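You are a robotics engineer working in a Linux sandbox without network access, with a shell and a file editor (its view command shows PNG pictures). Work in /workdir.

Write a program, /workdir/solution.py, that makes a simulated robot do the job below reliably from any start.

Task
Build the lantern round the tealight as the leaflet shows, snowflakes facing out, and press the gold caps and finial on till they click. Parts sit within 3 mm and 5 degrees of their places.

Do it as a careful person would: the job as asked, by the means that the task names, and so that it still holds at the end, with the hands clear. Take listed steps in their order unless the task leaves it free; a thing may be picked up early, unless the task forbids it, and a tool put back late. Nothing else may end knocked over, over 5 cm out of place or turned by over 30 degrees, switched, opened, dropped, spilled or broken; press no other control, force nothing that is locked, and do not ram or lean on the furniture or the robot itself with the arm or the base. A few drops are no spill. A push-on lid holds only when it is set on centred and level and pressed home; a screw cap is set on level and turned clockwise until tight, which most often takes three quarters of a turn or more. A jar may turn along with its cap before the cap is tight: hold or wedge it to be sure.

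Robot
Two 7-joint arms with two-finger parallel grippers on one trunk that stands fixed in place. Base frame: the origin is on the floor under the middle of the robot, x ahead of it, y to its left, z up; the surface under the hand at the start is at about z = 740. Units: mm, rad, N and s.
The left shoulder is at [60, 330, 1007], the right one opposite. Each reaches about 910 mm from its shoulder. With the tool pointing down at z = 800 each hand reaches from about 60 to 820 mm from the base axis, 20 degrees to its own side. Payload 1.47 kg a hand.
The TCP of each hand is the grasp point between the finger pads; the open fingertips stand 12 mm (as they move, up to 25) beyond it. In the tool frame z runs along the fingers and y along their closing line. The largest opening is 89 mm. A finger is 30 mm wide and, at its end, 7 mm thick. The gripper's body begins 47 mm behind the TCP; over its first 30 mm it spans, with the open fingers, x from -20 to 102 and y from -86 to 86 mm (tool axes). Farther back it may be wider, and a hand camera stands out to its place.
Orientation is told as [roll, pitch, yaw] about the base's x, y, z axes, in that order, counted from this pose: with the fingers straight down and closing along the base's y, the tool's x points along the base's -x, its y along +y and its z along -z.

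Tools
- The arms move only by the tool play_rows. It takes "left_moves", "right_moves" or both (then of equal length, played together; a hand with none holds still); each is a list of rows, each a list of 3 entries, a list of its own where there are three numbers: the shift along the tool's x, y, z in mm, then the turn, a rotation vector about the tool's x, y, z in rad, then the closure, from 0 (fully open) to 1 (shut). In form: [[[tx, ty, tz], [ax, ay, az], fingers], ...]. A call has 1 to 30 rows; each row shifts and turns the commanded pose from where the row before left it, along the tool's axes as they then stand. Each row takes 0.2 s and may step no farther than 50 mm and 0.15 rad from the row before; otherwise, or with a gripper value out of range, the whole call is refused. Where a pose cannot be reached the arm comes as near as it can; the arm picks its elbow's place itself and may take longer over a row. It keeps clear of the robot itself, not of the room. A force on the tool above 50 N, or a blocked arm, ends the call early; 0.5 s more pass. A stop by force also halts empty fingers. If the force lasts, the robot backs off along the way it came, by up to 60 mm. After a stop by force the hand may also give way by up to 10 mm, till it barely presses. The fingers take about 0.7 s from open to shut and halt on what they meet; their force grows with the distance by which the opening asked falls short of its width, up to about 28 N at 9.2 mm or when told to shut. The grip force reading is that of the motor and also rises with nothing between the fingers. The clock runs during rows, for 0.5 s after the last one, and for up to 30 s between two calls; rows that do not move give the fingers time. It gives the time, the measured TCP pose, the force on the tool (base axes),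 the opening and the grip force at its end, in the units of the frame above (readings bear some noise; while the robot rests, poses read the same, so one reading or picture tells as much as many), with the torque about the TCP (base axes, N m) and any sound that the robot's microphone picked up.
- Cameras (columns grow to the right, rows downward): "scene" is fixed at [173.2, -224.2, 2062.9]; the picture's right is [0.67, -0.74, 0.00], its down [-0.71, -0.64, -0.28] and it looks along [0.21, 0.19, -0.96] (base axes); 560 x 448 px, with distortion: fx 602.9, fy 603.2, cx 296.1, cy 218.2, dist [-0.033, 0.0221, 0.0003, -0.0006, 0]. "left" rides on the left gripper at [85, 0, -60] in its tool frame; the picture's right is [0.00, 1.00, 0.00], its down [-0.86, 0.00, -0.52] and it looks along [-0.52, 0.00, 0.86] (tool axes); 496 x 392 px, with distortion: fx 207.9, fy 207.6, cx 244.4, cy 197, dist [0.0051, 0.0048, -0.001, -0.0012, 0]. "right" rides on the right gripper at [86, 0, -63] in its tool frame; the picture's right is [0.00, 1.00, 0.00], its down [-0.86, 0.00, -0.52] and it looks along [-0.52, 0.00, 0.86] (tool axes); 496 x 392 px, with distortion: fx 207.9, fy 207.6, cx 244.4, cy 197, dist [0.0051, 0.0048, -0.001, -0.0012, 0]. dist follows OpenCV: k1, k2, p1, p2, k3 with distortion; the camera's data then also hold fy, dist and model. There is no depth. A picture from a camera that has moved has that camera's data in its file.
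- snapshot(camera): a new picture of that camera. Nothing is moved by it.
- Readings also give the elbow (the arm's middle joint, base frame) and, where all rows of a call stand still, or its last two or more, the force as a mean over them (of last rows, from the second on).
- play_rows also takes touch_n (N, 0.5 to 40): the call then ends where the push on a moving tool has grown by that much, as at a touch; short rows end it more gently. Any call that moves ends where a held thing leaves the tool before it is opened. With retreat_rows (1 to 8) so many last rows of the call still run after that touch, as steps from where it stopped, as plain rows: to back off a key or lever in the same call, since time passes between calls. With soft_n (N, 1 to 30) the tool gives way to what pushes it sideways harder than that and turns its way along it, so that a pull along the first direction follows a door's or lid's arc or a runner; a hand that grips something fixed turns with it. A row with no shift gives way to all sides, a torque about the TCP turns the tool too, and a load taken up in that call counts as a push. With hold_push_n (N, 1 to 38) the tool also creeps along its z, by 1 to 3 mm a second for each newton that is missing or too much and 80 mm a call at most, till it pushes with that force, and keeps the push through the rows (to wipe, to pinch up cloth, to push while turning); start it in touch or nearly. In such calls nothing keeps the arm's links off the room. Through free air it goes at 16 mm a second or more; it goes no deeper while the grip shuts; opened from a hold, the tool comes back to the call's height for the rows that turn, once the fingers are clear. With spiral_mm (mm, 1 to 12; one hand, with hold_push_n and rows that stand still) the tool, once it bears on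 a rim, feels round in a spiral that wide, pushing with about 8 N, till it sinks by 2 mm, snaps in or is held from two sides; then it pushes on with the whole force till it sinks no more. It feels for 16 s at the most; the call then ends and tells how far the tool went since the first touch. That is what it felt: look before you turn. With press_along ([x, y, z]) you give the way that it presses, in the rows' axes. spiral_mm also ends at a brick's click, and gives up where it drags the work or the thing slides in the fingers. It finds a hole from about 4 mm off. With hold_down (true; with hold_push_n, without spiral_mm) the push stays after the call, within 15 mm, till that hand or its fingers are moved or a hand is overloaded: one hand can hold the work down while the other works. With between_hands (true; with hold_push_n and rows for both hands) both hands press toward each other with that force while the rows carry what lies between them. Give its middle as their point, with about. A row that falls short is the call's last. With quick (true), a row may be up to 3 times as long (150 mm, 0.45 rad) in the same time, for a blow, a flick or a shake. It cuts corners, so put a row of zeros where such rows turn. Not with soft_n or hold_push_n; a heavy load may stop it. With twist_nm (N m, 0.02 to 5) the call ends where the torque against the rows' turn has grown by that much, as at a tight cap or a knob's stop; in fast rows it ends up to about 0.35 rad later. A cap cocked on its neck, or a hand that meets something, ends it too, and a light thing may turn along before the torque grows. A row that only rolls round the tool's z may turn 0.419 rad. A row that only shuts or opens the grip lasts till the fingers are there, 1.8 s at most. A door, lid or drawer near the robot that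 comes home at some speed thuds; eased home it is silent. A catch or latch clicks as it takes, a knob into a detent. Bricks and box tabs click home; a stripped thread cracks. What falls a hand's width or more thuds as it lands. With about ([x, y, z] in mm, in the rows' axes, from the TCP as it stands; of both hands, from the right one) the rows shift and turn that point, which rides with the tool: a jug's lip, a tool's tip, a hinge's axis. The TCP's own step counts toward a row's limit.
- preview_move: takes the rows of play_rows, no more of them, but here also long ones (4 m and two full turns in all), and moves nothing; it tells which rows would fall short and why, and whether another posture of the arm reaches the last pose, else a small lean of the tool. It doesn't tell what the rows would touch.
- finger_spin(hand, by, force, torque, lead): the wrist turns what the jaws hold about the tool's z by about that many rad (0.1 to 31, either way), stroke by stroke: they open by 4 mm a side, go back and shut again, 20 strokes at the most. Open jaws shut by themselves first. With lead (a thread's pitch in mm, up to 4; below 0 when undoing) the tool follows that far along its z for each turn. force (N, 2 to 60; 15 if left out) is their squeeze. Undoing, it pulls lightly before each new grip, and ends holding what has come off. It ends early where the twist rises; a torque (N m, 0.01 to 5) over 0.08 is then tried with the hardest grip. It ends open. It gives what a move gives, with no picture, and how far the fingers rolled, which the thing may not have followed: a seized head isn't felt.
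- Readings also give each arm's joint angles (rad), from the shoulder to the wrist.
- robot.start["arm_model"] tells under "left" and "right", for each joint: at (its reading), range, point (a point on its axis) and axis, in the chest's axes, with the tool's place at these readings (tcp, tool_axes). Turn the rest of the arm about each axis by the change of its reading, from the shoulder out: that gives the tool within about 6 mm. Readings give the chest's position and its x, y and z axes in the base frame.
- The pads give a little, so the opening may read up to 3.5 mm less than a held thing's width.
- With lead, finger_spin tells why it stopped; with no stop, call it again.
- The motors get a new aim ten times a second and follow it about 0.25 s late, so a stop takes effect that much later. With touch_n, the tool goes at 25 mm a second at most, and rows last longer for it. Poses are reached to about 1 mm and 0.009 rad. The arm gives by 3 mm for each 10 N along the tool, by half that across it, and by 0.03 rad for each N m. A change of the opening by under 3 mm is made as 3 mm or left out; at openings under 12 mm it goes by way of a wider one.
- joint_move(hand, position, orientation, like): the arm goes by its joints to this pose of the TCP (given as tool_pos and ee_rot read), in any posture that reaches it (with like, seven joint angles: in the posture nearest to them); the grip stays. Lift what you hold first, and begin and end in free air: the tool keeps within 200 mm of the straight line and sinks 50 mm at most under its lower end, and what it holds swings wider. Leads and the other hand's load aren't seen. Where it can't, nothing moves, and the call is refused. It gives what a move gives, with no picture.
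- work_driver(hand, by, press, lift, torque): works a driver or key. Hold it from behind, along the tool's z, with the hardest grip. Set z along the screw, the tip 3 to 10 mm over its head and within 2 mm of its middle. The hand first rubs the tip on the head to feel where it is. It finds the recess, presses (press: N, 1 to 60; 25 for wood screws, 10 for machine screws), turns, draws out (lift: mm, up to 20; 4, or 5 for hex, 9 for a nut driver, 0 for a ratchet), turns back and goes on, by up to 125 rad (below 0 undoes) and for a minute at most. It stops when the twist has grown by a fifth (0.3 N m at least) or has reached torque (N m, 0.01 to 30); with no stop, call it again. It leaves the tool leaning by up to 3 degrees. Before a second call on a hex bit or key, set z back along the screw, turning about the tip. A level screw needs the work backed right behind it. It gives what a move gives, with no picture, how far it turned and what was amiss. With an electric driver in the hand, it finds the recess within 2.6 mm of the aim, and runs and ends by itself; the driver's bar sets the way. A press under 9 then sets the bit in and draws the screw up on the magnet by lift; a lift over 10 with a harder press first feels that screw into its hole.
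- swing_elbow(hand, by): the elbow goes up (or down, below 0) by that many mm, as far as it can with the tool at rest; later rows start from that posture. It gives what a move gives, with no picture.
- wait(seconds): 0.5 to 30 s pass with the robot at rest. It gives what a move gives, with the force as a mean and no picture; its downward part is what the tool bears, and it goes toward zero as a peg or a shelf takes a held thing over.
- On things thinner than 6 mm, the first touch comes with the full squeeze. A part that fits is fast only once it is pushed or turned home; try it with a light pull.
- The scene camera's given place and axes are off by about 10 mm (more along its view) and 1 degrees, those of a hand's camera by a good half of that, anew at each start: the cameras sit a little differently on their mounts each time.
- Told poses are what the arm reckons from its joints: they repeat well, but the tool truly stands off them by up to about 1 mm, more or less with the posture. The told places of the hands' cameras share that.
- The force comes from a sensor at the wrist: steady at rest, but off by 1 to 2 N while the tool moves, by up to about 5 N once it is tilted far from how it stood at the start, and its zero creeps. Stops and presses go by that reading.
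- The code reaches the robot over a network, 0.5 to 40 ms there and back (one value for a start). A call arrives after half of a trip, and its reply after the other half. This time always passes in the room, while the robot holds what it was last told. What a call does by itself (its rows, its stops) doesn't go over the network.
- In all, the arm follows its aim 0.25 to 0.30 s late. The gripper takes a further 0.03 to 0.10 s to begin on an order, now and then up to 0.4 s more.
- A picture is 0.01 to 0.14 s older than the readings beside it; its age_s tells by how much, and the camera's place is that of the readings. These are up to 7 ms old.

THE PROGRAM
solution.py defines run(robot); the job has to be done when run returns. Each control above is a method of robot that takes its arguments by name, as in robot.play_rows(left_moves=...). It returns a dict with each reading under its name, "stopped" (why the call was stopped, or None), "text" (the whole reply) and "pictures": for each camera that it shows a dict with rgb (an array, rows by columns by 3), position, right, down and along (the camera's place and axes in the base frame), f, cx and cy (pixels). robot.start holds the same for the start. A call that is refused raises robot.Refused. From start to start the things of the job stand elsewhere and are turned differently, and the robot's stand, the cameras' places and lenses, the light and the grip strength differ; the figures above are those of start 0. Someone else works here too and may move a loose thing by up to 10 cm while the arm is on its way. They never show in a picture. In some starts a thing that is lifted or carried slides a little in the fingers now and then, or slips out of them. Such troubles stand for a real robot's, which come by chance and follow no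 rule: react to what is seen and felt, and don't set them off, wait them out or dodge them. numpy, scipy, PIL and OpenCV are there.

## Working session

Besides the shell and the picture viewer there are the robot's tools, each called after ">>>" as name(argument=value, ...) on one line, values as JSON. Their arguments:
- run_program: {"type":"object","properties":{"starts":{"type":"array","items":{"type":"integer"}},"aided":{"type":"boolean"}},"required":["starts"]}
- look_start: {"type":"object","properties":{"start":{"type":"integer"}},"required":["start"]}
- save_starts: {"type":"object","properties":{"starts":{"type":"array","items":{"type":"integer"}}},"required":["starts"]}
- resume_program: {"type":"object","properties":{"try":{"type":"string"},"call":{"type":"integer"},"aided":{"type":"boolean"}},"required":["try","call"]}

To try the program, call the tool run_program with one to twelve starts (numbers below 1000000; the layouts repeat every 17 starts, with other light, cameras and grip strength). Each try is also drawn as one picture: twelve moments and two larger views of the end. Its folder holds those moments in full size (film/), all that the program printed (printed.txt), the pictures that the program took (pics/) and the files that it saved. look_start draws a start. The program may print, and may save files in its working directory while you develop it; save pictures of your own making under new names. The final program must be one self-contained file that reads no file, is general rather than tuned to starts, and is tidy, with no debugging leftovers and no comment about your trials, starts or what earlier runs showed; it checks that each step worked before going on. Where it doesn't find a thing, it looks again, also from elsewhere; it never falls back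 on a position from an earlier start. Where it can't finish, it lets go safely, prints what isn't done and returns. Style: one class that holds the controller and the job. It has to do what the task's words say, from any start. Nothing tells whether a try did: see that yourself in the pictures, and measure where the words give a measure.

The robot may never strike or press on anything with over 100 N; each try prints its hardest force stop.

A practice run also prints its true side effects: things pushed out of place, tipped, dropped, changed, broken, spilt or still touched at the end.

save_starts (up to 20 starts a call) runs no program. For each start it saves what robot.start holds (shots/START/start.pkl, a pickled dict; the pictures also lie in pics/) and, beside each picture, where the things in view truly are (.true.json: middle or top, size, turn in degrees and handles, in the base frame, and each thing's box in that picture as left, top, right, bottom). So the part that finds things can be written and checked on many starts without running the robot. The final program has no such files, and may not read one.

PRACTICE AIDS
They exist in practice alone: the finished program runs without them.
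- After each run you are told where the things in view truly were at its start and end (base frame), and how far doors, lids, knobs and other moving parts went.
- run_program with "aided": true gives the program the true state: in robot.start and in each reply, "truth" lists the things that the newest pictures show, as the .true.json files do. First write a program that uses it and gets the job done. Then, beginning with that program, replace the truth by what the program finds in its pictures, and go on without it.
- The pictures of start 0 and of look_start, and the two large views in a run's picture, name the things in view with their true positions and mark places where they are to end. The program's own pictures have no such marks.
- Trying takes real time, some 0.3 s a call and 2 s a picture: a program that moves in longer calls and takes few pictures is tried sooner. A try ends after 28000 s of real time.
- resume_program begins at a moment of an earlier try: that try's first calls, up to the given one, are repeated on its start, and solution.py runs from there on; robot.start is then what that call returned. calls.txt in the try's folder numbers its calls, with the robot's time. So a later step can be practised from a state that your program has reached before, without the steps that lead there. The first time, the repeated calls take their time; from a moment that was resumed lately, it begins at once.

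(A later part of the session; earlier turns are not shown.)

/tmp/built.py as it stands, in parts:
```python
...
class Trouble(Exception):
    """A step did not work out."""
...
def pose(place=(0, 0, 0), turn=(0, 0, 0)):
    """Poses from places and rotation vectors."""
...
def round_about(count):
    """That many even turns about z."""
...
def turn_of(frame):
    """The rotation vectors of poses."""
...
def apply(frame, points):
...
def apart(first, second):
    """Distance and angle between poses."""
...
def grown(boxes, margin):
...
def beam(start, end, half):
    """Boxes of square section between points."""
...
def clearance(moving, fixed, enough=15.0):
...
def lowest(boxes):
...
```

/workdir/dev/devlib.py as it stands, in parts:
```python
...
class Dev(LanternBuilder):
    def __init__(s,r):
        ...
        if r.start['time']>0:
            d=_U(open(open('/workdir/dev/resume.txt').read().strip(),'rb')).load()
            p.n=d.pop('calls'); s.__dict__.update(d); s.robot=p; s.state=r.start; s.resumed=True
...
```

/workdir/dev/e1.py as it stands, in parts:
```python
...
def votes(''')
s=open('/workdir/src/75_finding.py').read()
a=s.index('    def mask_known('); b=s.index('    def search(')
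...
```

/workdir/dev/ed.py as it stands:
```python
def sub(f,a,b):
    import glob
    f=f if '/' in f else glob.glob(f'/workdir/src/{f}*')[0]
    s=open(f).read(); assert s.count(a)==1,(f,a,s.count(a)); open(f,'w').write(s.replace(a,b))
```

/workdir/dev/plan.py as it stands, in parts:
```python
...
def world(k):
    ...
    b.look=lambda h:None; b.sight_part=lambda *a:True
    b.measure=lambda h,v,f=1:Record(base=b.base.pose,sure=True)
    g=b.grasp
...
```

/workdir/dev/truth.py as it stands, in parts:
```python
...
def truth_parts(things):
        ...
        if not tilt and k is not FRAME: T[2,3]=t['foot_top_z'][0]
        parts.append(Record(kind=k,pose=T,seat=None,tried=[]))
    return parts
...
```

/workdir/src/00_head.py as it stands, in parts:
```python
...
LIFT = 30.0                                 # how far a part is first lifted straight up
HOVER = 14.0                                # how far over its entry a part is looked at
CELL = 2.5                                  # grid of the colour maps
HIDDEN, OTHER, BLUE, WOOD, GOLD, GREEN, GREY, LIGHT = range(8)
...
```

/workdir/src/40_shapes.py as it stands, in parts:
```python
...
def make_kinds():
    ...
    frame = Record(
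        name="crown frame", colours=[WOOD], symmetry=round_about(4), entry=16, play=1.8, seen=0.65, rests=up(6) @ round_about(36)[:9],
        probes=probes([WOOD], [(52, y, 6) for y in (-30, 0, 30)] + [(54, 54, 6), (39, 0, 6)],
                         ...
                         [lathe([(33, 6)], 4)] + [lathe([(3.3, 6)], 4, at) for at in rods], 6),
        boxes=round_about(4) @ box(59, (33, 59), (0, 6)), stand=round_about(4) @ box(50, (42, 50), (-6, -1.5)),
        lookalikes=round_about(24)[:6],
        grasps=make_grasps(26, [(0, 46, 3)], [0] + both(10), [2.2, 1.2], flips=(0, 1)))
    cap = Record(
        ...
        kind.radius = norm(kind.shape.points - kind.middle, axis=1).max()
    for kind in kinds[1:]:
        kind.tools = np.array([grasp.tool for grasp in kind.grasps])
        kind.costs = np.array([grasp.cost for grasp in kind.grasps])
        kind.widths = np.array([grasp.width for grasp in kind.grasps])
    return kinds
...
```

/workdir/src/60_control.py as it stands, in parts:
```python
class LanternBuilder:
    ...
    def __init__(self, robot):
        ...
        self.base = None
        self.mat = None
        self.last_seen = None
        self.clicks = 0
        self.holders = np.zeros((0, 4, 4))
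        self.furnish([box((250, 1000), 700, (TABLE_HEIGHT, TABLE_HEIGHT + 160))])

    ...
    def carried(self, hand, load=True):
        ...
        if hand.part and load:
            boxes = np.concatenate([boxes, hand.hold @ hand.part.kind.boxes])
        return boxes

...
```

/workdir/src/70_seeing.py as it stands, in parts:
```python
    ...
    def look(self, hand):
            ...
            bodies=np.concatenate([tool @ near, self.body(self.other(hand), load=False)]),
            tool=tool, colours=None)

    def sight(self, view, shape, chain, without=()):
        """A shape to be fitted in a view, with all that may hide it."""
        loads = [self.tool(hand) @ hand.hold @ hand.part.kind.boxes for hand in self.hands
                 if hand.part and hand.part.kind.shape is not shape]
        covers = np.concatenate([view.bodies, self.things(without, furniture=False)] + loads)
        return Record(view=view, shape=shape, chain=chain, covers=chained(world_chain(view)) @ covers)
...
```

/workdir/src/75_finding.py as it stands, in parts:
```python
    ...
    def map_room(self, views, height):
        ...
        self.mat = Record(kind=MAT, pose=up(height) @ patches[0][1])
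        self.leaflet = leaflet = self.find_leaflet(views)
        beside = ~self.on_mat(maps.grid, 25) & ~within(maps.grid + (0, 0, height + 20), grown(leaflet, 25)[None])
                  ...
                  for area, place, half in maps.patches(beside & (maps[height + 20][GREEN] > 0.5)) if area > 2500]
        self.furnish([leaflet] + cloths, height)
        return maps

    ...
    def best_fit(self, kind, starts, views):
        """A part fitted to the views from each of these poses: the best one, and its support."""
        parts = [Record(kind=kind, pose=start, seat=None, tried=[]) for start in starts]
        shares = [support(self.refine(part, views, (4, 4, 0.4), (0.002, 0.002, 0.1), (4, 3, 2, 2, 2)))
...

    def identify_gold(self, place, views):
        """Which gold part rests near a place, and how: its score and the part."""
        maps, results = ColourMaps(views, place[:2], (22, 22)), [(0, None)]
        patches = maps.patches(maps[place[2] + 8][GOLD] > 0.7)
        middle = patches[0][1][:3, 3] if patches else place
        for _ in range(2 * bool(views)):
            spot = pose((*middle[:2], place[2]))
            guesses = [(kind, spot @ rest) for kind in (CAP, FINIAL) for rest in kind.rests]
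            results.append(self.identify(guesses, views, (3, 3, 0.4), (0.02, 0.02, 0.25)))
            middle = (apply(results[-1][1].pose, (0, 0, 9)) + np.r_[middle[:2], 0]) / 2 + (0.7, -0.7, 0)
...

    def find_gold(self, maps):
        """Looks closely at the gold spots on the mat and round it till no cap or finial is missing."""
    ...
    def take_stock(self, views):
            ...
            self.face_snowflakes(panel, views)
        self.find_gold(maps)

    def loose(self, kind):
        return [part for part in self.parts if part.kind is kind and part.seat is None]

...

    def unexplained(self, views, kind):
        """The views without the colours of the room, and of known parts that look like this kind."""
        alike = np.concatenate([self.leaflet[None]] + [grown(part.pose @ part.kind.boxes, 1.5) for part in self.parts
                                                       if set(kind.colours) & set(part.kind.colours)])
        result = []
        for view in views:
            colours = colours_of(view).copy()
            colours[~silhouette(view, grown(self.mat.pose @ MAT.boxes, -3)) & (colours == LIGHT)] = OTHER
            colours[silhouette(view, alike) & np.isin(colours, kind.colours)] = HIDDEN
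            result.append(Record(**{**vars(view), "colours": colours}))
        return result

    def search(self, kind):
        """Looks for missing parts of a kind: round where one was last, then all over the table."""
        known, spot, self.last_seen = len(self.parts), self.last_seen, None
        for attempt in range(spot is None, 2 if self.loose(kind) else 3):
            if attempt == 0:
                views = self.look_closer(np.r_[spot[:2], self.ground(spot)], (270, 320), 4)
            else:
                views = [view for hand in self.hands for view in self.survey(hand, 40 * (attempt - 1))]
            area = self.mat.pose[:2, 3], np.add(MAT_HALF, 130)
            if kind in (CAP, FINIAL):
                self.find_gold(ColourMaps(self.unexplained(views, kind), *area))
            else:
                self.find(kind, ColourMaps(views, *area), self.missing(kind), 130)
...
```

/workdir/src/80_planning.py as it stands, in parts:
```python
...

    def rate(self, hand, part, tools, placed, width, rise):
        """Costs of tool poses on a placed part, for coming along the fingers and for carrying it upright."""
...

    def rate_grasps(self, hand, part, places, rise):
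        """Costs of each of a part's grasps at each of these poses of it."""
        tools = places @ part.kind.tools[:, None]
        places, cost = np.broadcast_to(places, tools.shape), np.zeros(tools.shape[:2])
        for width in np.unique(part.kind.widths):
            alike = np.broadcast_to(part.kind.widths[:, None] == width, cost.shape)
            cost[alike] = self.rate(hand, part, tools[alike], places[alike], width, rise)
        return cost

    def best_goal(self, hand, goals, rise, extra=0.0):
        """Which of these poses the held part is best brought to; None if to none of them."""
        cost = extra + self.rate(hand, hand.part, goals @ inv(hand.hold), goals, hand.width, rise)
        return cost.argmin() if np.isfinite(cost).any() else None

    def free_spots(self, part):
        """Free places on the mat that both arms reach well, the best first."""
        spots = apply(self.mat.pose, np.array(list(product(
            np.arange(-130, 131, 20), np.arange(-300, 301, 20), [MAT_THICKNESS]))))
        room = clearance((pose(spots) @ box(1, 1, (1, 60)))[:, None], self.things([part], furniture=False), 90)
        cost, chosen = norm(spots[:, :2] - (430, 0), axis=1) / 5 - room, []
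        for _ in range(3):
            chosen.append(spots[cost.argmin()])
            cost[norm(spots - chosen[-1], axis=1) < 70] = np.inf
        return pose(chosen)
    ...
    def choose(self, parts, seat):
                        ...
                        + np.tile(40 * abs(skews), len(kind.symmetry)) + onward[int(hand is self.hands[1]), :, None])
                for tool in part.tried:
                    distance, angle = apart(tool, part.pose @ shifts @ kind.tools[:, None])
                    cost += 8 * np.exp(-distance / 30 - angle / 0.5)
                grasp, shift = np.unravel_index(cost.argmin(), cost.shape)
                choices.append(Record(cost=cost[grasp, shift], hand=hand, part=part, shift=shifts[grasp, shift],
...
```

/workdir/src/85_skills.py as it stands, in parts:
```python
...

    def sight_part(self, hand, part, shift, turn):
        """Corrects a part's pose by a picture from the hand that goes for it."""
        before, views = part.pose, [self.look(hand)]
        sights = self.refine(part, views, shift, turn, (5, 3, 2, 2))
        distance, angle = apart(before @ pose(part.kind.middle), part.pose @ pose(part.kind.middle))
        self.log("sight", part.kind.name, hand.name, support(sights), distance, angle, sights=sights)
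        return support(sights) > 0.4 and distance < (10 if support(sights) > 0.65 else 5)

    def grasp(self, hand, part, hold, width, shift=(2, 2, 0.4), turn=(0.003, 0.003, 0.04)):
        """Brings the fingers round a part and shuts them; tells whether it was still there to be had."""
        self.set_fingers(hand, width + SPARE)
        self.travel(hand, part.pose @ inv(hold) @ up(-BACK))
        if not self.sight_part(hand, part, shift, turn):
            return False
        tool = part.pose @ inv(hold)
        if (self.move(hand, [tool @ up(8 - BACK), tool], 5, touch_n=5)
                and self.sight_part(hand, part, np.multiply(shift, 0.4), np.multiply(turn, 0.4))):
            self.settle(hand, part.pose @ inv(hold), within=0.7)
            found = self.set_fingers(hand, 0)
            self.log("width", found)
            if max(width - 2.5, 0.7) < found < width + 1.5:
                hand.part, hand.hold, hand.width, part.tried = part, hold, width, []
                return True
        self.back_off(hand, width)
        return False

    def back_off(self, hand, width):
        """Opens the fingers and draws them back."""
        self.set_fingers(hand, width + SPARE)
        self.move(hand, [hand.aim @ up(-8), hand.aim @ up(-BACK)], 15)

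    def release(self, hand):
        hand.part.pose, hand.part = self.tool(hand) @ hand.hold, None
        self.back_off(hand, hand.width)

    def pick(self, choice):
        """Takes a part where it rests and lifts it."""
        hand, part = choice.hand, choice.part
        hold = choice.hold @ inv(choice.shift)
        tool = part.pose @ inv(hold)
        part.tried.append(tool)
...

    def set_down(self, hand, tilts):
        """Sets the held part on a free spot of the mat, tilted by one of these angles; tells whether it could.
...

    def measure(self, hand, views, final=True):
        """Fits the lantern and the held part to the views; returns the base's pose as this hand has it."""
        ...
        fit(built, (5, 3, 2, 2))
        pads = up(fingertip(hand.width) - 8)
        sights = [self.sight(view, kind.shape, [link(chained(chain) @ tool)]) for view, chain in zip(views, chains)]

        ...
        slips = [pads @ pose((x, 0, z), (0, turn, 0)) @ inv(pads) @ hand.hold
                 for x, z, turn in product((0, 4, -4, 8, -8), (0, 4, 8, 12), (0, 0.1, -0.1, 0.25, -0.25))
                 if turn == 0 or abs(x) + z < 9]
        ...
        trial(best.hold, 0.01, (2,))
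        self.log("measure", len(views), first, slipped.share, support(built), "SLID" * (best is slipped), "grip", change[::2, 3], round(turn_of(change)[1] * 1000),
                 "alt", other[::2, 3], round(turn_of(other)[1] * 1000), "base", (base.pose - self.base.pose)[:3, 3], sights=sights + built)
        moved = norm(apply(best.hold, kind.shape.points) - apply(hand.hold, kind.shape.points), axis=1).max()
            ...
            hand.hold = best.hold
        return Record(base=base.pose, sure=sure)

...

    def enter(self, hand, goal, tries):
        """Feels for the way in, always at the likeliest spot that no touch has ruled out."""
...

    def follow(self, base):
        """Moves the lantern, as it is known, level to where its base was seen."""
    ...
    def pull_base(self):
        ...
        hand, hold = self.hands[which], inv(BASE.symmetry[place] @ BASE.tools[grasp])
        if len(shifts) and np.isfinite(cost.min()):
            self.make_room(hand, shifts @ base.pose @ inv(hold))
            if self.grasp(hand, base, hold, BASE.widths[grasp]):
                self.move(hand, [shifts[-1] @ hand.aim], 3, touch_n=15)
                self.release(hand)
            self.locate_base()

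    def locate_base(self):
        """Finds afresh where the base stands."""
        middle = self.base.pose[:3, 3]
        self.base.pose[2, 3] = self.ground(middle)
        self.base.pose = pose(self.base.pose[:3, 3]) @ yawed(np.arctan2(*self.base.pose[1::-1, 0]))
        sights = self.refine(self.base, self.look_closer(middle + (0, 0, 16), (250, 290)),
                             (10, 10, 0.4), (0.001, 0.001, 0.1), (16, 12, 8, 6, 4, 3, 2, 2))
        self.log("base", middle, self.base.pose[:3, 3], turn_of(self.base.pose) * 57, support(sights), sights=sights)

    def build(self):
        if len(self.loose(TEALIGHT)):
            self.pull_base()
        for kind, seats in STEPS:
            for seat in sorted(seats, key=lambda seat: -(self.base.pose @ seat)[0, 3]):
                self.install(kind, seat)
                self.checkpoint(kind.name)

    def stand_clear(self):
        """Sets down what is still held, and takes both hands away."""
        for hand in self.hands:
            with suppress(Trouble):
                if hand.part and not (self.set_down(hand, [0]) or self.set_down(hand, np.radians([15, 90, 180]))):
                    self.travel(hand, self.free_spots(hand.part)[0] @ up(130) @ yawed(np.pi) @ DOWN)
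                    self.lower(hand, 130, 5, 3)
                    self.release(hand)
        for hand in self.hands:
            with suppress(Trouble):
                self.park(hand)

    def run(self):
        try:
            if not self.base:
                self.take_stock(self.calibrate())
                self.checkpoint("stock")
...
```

```bash
cd /workdir/dev; cat > /tmp/e.py <<'EOF'
import sys; sys.path.insert(0,'/workdir/dev')
from ed import sub
def cut(f,a,b,new):
    import glob
    f=glob.glob(f'/workdir/src/{f}*')[0]; s=open(f).read(); i=s.index(a); j=s.index(b,i) if b else len(s)
    open(f,'w').write(s[:i]+new+s[j:])
sub('00','HOVER = 14.0 ','HOVER = 18.0 ')
sub('00','CELL = 2.5 ','SAG = 10.0                                  # room left under a carried part, in case it slides\nCELL = 2.5 ')
# gold
cut('75','    def identify_gold','    def find_gold','''    def identify_gold(self, place, views):
        """Which gold part rests near a place, and how: its score and the part."""
        maps = ColourMaps(views, place[:2], (22, 22))
        patches = maps.patches(maps[place[2] + 8][GOLD] > 0.7)
        spot = up(place[2]) @ patches[0][1] if patches else pose(place)
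        guesses = [(kind, spot @ rest) for kind in (CAP, FINIAL) for rest in kind.rests]
        return self.identify(guesses, views, (3, 3, 0.4), (0.02, 0.02, 0.25))

''')
# records without 'tried'
s=open('/workdir/src/75_finding.py').read().replace(', seat=None, tried=[])',', seat=None)'); open('/workdir/src/75_finding.py','w').write(s)
sub('60','        self.clicks = 0\n','        self.clicks = 0\n        self.failed_grasps = []\n')
sub('60','''            boxes = np.concatenate([boxes, hand.hold @ hand.part.kind.boxes])
''','''            held, tool = hand.hold @ hand.part.kind.boxes, self.tool(hand)
            boxes = np.concatenate([boxes, held, inv(tool) @ up(-SAG) @ tool @ held])
''')
# views keep the loads
sub('70','''            tool=tool, colours=None)''','''            loads=[(each.part, self.tool(each) @ each.hold @ each.part.kind.boxes) for each in self.hands if each.part],
            tool=tool, colours=None)''')
sub('70','''        loads = [self.tool(hand) @ hand.hold @ hand.part.kind.boxes for hand in self.hands
                 if hand.part and hand.part.kind.shape is not shape]
''','''        loads = [boxes for part, boxes in view.loads if id(part) not in map(id, without)]
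''')
# planning
cut('80','    def rate(self','    def rate_grasps','''    def rate(self, hand, part, tools, width, rise):
        """Costs of tool poses on a part, for coming along the fingers and for lifting it so high."""
        fixed = np.concatenate([self.things([part]), grown(self.other(hand).parked, 25)])
        cost = np.zeros(len(tools))
        closed, opened = hand_boxes(width + 3), hand_boxes(min(width + SPARE, WIDEST))
        near = np.minimum(8, lowest(tools[:, None] @ closed[[1, 6, -1]]) - self.mat.pose[2, 3])
        live = np.flatnonzero(near > 1.1)
        for boxes, lift, back in ([(closed[[2, 7]], 0, 0)] + [(opened, 0, back) for back in np.linspace(0, BACK, 5)]
                                  + [(closed, lift, 0) for lift in np.arange(0, rise + 1, 15)]):
            moved = (up(lift) @ tools[live] @ up(-back))[:, None] @ boxes
            near[live] = np.minimum(near[live], clearance(moved, fixed, 8))
            live = live[near[live] > 1.1]
            if len(boxes) > 2 and (lift, back) in ((0, 0), (0, BACK), (rise // 15 * 15, 0)):
                joints, strain = postures(hand.arm, up(lift) @ tools[live] @ up(-back))
                cost[live] += strain / 2 + abs(joints - self.reading(hand, "joint angles")).sum(1) / 40
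                live = live[np.isfinite(strain)]
        result = np.full(len(tools), np.inf)
        result[live] = cost[live] + (8 - near[live]) / 5
        return result

''')
cut('80','    def rate_grasps','    def free_spots','''    def rate_grasps(self, hand, part, places, rise):
        """Costs of each of a part's grasps at each of these poses of it."""
        kind = part.kind
        tools = places @ kind.tools[:, None]
        cost = np.zeros(tools.shape[:2])
        for width in np.unique(kind.widths):
            alike = np.broadcast_to(kind.widths[:, None] == width, cost.shape)
            cost[alike] = self.rate(hand, part, tools[alike], width, rise)
        return cost

    def blind(self, hand, part, tools):
        """At which of these tool poses something hides a part from the camera of the coming hand."""
        eyes = (tools @ up(-BACK) @ inv(hand.camera.pose))[:, :3, 3]
        spots = (tools @ up(15))[:, :3, 3]
        lines = beam(eyes, spots + 0.12 * (eyes - spots), 6)
        return clearance(lines[:, None], self.things([part], furniture=False), 1) < 0

    def best_goal(self, hand, goals, rise, extra=0.0):
        """Which of these poses the held part is best brought to; None if to none of them."""
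        cost = extra + self.rate(hand, hand.part, goals @ inv(hand.hold), hand.width, rise)
        return cost.argmin() if np.isfinite(cost).any() else None

''')
sub('80','''                for tool in part.tried:
                    distance, angle = apart(tool, part.pose @ shifts @ kind.tools[:, None])
                    cost += 8 * np.exp(-distance / 30 - angle / 0.5)
''','''                possible = np.isfinite(cost)
                tools = (part.pose @ shifts @ kind.tools[:, None])[possible]
                cost[possible] += 4 * self.blind(hand, part, tools)
                for failed in self.failed_grasps if len(tools) else ():
                    distance, angle = apart(failed, tools)
                    cost[possible] += 6 * np.exp(-distance / 30 - angle / 0.5)
''')
sub('40','''    for kind in kinds[1:]:
''','''    for kind in kinds[1:]:
        kind.grasps = [grasp for grasp in kind.grasps if clearance(
            (grasp.tool @ hand_boxes(grasp.width + 3))[None], kind.boxes, 1)[0] > 0.5]
''')
sub('40','''stand=round_about(4) @ box(50, (42, 50), (-6, -1.5)),''','''stand=round_about(4) @ box(50, (42, 50), (-8, 0)),''')
sub('40','rests=up(6) @ round_about(36)[:9]','rests=up(8) @ round_about(36)[:9]')
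sub('40','[2.2, 1.2], flips=(0, 1)))','[8, 2.2, 1.2], flips=(0, 1)))')
# skills
cut('85','    def sight_part','    def set_down','''    def sight_part(self, hand, part, shift, turn):
        """Corrects a part's pose by a picture from the hand that goes for it; tells whether it may be there."""
        before = part.pose
        sights = self.refine(part, [self.look(hand)], shift, turn, (5, 3, 2, 2))
        distance, angle = apart(before @ pose(part.kind.middle), part.pose @ pose(part.kind.middle))
        self.log("sight", part.kind.name, hand.name, support(sights), len(sights[0].support), distance, angle, sights=sights)
        if len(sights[0].support) < 12:
            part.pose = before
            return True
        return support(sights) > 0.45 and distance < (10 if support(sights) > 0.65 else 5)

    def grasp(self, hand, part, hold, width, shift=(2, 2, 0.4), turn=(0.003, 0.003, 0.04)):
        """Brings the fingers round a part and shuts them; tells whether it was still there to be had.

        Fingers that touch down early take the part as it is, if enough of it is between them.
        """
        self.set_fingers(hand, width + SPARE)
        self.travel(hand, part.pose @ inv(hold) @ up(-BACK))
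        if not self.sight_part(hand, part, shift, turn):
            return False
        tool = part.pose @ inv(hold)
        if not self.move(hand, [tool @ up(8 - BACK), tool], 5, touch_n=5):
            hold = up(1.5 - (inv(tool) @ self.tool(hand))[2, 3]) @ hold
            self.log("short", (inv(tool) @ self.tool(hand))[:3, 3])
        depth = fingertip(width) - apply(hold, part.kind.shape.points)[:, 2].min()
        if (apart(part.pose @ inv(hold), tool)[0] < min(depth, 8) and self.sight_part(
                hand, part, np.multiply(shift, 0.4), np.multiply(turn, 0.4))):
            self.settle(hand, part.pose @ inv(hold), within=0.7)
            found = self.set_fingers(hand, 0)
            self.log("width", found)
            if max(width - 2.5, 0.7) < found < width + 1.5:
                hand.part, hand.hold, hand.width = part, hold, width
                return True
        self.failed_grasps.append(tool)
        self.back_off(hand, width)
        return False

    def back_off(self, hand, width):
        """Opens the fingers and draws them back, or up if they meet something."""
        self.set_fingers(hand, width + SPARE)
        raised = up(2) @ hand.aim
        if not self.move(hand, [raised @ up(-2), raised @ up(-BACK)], 5, touch_n=8):
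            self.log("back off stopped", self.reading(hand, "wrist_force"))
            self.move(hand, [up(BACK) @ hand.aim], 5, touch_n=12)

    def release(self, hand):
        hand.part.pose, hand.part = self.tool(hand) @ hand.hold, None
        self.back_off(hand, hand.width)

    def pick(self, choice):
        """Takes a part where it rests and lifts it."""
        hand, part = choice.hand, choice.part
        hold = choice.hold @ inv(choice.shift)
        self.make_room(hand, [part.pose @ inv(hold)])
        if not self.grasp(hand, part, hold, choice.width):
            self.lose(part)
            raise Trouble(f"the {part.kind.name} was not where it had been seen")
        hand.hold, self.failed_grasps = hand.hold @ choice.shift, []
        self.move(hand, [up(LIFT) @ hand.aim], 8)

''')
cut('85','    def measure(self','        pads = up(fingertip','''    def fit_lantern(self, views, chains):
        """Fits the base and what sits on it to the views, from poses round about if need be.

        Returns the base's pose and its support; the lantern as it is known follows that pose.
        """
        def trial(start, reaches):
            base.pose = base.prior = start
            fit(sights, reaches)
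            return support(sights), base.pose

        for _ in range(4):
            base, sights = link(EYE, (1.5, 1.5, 0.6), (0.002, 0.002, 0.01)), []
            for view, chain in zip(views, chains):
                sights.append(self.sight(view, BASE.rods, chain + [base], [self.base]))
                sights += [self.sight(view, part.kind.shape, chain + [base, link(part.seat)], [part])
                           for part in self.parts if part.seat is not None and part.kind is not PANEL]
            share, found = trial(self.base.pose, (5, 3, 2, 2))
            self.log("lantern", share, (found - self.base.pose)[:3, 3], round(turn_of(inv(self.base.pose) @ found)[2] * 1000), sights=sights if share < 0.7 else None)
            if share > 0.72:
                break
            starts = [self.base.pose @ pose((x, y, 0), (0, 0, yaw))
                      for x, y, yaw in product((0, 6, -6), (0, 6, -6), (0, 0.1, -0.1))]
            better, other = max((trial(start, (9, 6, 4, 3, 2)) for start in starts), key=lambda each: each[0])
            if better < share + 0.04:
                break
            self.follow(other)
        if share > 0.55:
            self.follow(found)
        return found, share

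    def measure(self, hand, views, final=True):
        """Fits the lantern and the held part to the views; returns the base's pose as this hand has it."""
        kind, tool = hand.part.kind, self.tool(hand)
        chains = [[hand.camera, link(inv(tool))] if view.hand is hand else world_chain(view, 1.0) for view in views]
        base, standing = self.fit_lantern(views, chains) if placing else (None, 0)
''')
sub('85','def measure(self, hand, views, final=True):','def measure(self, hand, views, final=True, placing=False):')
sub('85','''sights = [self.sight(view, kind.shape, [link(chained(chain) @ tool)]) for view, chain in zip(views, chains)]''','''sights = [self.sight(view, kind.shape, [link(chained(chain) @ tool)], [hand.part])
                  for view, chain in zip(views, chains)]''')
sub('85','(0, 4, 8, 12), (0, 0.1','(0, 4, 8, 12, 17), (0, 0.1')
sub('85','slipped.share, support(built), "SLID"','slipped.share, "SLID"')
sub('85',''' "base", (base.pose - self.base.pose)[:3, 3], sights=sights + built)''',''' sights=sights)''')
sub('85','return Record(base=base.pose, sure=sure)','return Record(base=base, sure=sure and standing > 0.6)')
cut('85','    def enter(self','    def follow(self','''    def enter(self, hand, goal, patient):
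        """Feels for the way in, always at the likeliest spot that no touch has ruled out."""
        kind, rim = hand.part.kind, 0
        spots = np.array(list(product(np.arange(-4, 4.1, 0.5), np.arange(-4, 4.1, 0.5), [0])))
        chance = np.exp(-norm(spots, axis=1) ** 2 / 3)
        fits = norm(spots[:, None] - spots, axis=2) < kind.play
        for attempt in range(8 if patient else 3):
            mouth = pose(spots[(fits @ chance).argmax()] + (0, 0, kind.entry + rim + 2.5)) @ goal @ inv(hand.hold)
            self.move(hand, [up(0.5 if attempt else HOVER - 3) @ mouth], 8)
            if attempt or self.move(hand, [mouth], 2.5, touch_n=3.5):
                self.settle(hand, mouth, hand.hold[:3, 3])
                self.lower(hand, min(kind.entry, 7) + rim + 2.5, 1, 3.5)
            offset = (self.tool(hand) @ hand.hold - goal)[:3, 3] - (0, 0, kind.entry)
            self.log("entered", offset, self.reading(hand, "wrist_force"))
            if offset[2] < -3:
                return True
            chance[norm((spots - offset)[:, :2], axis=1) < kind.play] *= 0.15
            rim = max(0, offset[2])
            self.move(hand, [up(3) @ hand.aim])
            if rim > 2.5 and not patient:
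                break
        return False

    def slide_home(self, hand, goal):
        """Slides a part that has found its way in down to its seat; tells whether it got there.

        A panel may have slid along the fingers unseen, and so arrives early.
        """
        for push in (4, 9):
            if self.height(hand, goal) > 12:
                self.lower(hand, self.height(hand, goal) - 5, 5, push + 3)
            if self.height(hand, goal) < 18:
                self.lower(hand, max(self.height(hand, goal), 0) + 3, 1, push)
            self.log("seated", self.height(hand, goal), self.reading(hand, "wrist_force"), (self.tool(hand) @ hand.hold - goal)[:2, 3])
            if self.height(hand, goal) < 2.8:
                return True
        return self.height(hand, goal) < 16 and hand.part.kind in (POST, PANEL)

    def press(self, hand, goal, clicks):
        """Presses the held part down, harder step by step, till there are more clicks than these."""
        def push(force):
            self.move(hand, [hand.aim] * 5, hold_push_n=force, press_along=(-hand.aim[2, :3]).tolist())
            hand.aim = self.tool(hand)
            self.log("press", force, self.height(hand, goal), self.reading(hand, "wrist_force"), self.state.get("heard"))

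        for force in (8, 15, 22, 29, 34, 38, 38):
            if self.clicks == clicks:
                push(force)
        push(1.5)
        return self.clicks > clicks

    def place(self, hand, seat):
        """Brings the held part down on its seat and lets go of it.

        The other hand looks on if the part's own hand is not sure of it; that sees a panel only edge on.
        """
        part, kind, clicks = hand.part, hand.part.kind, self.clicks
        for watched in (kind is PANEL, True):
            home = self.base.pose @ seat @ inv(hand.hold)
            hover = up(kind.entry + HOVER) @ home
            tools = [hover, home, home @ up(-BACK)]
            self.make_room(hand, tools)
            self.travel(hand, hover)
            watching = watched and self.observe(hand, tools, (up(kind.entry + HOVER + 2) @ self.base.pose @ seat)[:3, 3])
            seen = self.measure(hand, [self.look(each) for each in [hand] + [self.other(hand)] * watching], watched, True)
            goal = seen.base @ seat
            if (seen.sure or watched) and self.best_goal(hand, goal[None], kind.entry) is not None:
                if self.enter(hand, goal, watched):
                    break
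        else:
            raise Trouble(f"the {kind.name} does not find its way in")
        if not (self.press(hand, goal, clicks) if kind in (CAP, FINIAL) else self.slide_home(hand, goal)):
            self.move(hand, [up(kind.entry + HOVER - self.height(hand, goal)) @ hand.aim], 8)
            raise Trouble(f"the {kind.name} does not go home")
        self.release(hand)
        part.seat, part.pose = seat, self.base.pose @ seat

''')
cut('85','        if len(shifts) and np.isfinite','    def stand_clear','''        if len(shifts) and np.isfinite(cost.min()):
            self.make_room(hand, shifts @ base.pose @ inv(hold))
            level = base.pose
            if self.grasp(hand, base, hold, BASE.widths[grasp]):
                self.move(hand, [shifts[-1] @ hand.aim], 3, touch_n=15)
                self.release(hand)
            base.pose, moved = level, base.pose
            self.follow(moved)
            self.view_lantern()

    def view_lantern(self):
        """Looks at the lantern from all round to find afresh where it stands; returns the pictures."""
        views = self.look_closer(apply(self.base.pose, (0, 0, 70)), (230, 270))
        if not views or self.fit_lantern(views, [world_chain(view) for view in views])[1] < 0.5:
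            raise Trouble("the lantern is not where it stood")
        return views

    def inspect(self, kind):
        """Checks by sight that the parts of a kind sit on their seats, and forgets those that do not."""
        views = self.view_lantern()
        for part in [part for part in self.parts if part.kind is kind and part.seat is not None]:
            known = self.parts
            self.parts = [other for other in known if other is not part]
            if self.at_seat(kind, part.seat, views, 0.45):
                self.parts = known
            else:
                self.last_seen = apply(part.pose, kind.middle)

    def build(self):
        if len(self.loose(TEALIGHT)):
            self.pull_base()
        for kind, seats in STEPS:
            for _ in range(3):
                if all(self.filled(kind, seat) for seat in seats):
                    break
                for seat in sorted(seats, key=lambda seat: -(self.base.pose @ seat)[0, 3]):
                    self.install(kind, seat)
                    self.checkpoint(kind.name)
                self.inspect(kind)
            if not all(self.filled(kind, seat) for seat in seats):
                raise Trouble(f"a {kind.name} does not stay on its seat")

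''')
# search
sub('75','self.leaflet = leaflet = self.find_leaflet(views)','leaflet = self.find_leaflet(views)')
sub('75','''        self.furnish([leaflet] + cloths, height)
''','''        self.clutter = [leaflet] + cloths
        self.furnish(self.clutter, height)
''')
sub('60','        self.mat = None\n','        self.mat = None\n        self.clutter = []\n')
cut('75','    def unexplained','    def search','''    def unexplained(self, views, kind):
        """The views without the colours of the room, and of known things that look like this kind."""
        alike = [grown(part.pose @ part.kind.boxes, 1.5) for part in self.parts
                 if set(kind.colours) & set(part.kind.colours)]
        alike = np.concatenate([self.clutter] + alike + [grown(self.holders, 2)] * (kind is FRAME))
        result = []
        for view in views:
            colours, beyond = colours_of(view).copy(), ~silhouette(view, grown(self.mat.pose @ MAT.boxes, -3))
            colours[beyond & (colours == LIGHT)] = OTHER
            colours[(beyond & (colours == WOOD) | silhouette(view, alike)) & np.isin(colours, kind.colours)] = HIDDEN
            result.append(Record(**{**vars(view), "colours": colours}))
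        return result

    def at_seat(self, kind, seat, views, enough):
        """The part that the views show on a seat, or None."""
        goal = self.base.pose @ seat
        guesses = [(kind, up(height) @ goal) for height in (0, 4, 8)]
        score, part = self.identify(guesses, views, (1, 1, 2), (0.02, 0.02, 0.04))
        self.log("at seat", kind.name, float(score), part and (part.pose - goal)[:3, 3])
        if score > enough and norm(apply(part.pose, kind.middle) - apply(goal, kind.middle)) < 2.8:
            return part
        return None

''')
cut('75','    def search',None,'''    def search_views(self, kind, views):
        """Looks for missing parts of a kind in pictures: on their seats, at rest as they come, then fallen."""
        for seat in SEATS[kind.name]:
            part = self.missing(kind) > 0 and not self.filled(kind, seat) and self.at_seat(kind, seat, views, 0.62)
            if part:
                if kind not in (CAP, FINIAL):
                    part.seat, part.pose = seat, self.base.pose @ seat
                self.parts.append(part)
        known, area = len(self.parts), (self.mat.pose[:2, 3], np.add(MAT_HALF, 130))
        if kind in (CAP, FINIAL):
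            self.find_gold(ColourMaps(self.unexplained(views, kind), *area))
        elif self.missing(kind) > 0:
            self.find(kind, ColourMaps(views, *area), self.missing(kind), 130)
        if self.missing(kind) > 0:
            self.find_fallen(kind, ColourMaps(self.unexplained(views, kind), *area, doubt=1.5))
        for panel in self.parts[known:] * (kind is PANEL):
            self.face_snowflakes(panel, views)

    def search(self, kind):
        """Looks for missing parts of a kind: round where one was last, then all over the table."""
        spot, self.last_seen = self.last_seen, None
        if spot is not None:
            spot[2] = (spot[2] + 2 * self.ground(spot)) / 3
            self.search_views(kind, self.look_closer(spot, (270, 320), 4))
        for shift in (0,) if self.loose(kind) else (0, 40):
            if self.missing(kind) > 0:
                self.search_views(kind, [view for hand in self.hands for view in self.survey(hand, shift)])

''')
sub('75','''        self.find_gold(maps)
''','''        self.find_gold(maps)
        for kind, _ in STEPS:
            self.search(kind)
''')
EOF
python /tmp/e.py; sed -i 's/,seat=None,tried=\[\])/,seat=None)/' truth.py; sed -i 's/b.measure=lambda h,v,f=1:/b.measure=lambda h,v,*a:/; s/b.locate_base=lambda:b.log(.set down.)/b.view_lantern=lambda:0; b.inspect=lambda k:0/' plan.py; (python plan.py 0 1 8 9 > /tmp/a.txt 2>&1 & python plan.py 2 6 11 14 > /tmp/b.txt 2>&1; wait); cat /tmp/a.txt /tmp/b.txt
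```

```text
0 teaL2 posL0 posL1 posL1 posL1 panL0 panL1 panL0 panL1 croR2 capR4 capL4 capR6 capL36* setdown capL9 rooR1 [no clear way for the left arm] FAILED t463 cpu25
1 teaR2 posR1 posR1 posR0 posR0 panR26* handover handover panR4 panR31* handover handover panL6* [no clear way for the left arm] FAILED t343 cpu30
8 teaL6 posL1 posR1 posR0 posR0 panR1 panL1 panL1 panL1 croR2 capR3 capR4 capR3 capR8 rooR0 [no finial can be taken hold of] FAILED t450 cpu28
9 teaR7 posR1 posR1 posR0 posR0 panR26* handover handover panL2 panL8 [a pose is out of the left arm's reach] FAILED t281 cpu17
2 teaL6 posL1 posR1 posR0 posR0 panR1 panR1 panL1 panL1 croR2 capR3 capR4 capR4 capR11 rooR1 finR35* setdown finR8 t483 cpu25
6 teaL2 posL1 posR1 posR0 posR0 panR1 panL1 panL1 panL1 croR2 capR2 capR3 capR3 capR35* setdown capL8 rooR1 finL8 t487 cpu25
11 teaR2 posL2 posR1 posR1 posR1 panR27* handover handover [a pose is out of the right arm's reach] FAILED t213 cpu14
14 teaL11* setdown teaL1 posL0 posL0 posR1 posR0 panR1 panR1 panL1 panL1 croL2 capL2 capL2 capL3 capL4 rooR1 finL38* setdown finL8 t510 cpu35
```

```bash
cd /workdir; wc -l src/*.py; cat src/00_head.py
```

```text
   37 src/00_head.py
  140 src/10_geometry.py
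   98 src/30_arm.py
  182 src/40_shapes.py
  273 src/50_vision.py
  225 src/60_control.py
   72 src/70_seeing.py
  284 src/75_finding.py
  128 src/80_planning.py
  413 src/85_skills.py
    3 src/99_run.py
 1855 total
"""Builds the snowflake lantern round its tealight with two arms.

Lengths are in mm, angles in rad and forces in N. A pose is a 4 x 4 matrix, and
so is a box: its columns are its three half edges and its middle.
"""
from contextlib import suppress
from itertools import product
from types import SimpleNamespace as Record

import cv2
import numpy as np
from numpy.linalg import inv, norm
from scipy.ndimage import gaussian_filter, gaussian_filter1d, map_coordinates
from scipy.sparse.csgraph import dijkstra
from scipy.spatial import ConvexHull
from scipy.spatial.transform import Rotation

TABLE_HEIGHT = 740.0
MAT_THICKNESS = 8.0
MAT_HALF = (170.0, 340.0)
LEAFLET_LEAN = 0.52
FAR = 690.0                                 # a base beyond this has its far wall barely in reach
WIDEST = 88.8                               # opening of a gripper
SPARE = 14.0                                # how much wider than a part the fingers come in
BACK = 50.0                                 # how far they come in along a straight line
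LIFT = 30.0                                 # how far a part is first lifted straight up
HOVER = 18.0                                # how far over its entry a part is looked at
SAG = 10.0                                  # room left under a carried part, in case it slides
CELL = 2.5                                  # grid of the colour maps
HIDDEN, OTHER, BLUE, WOOD, GOLD, GREEN, GREY, LIGHT = range(8)
EYE = np.eye(4)
DOWN = np.diag([-1.0, 1.0, -1.0, 1.0])      # the tool at roll, pitch and yaw of zero


class Trouble(Exception):
    """A step did not work out."""
```

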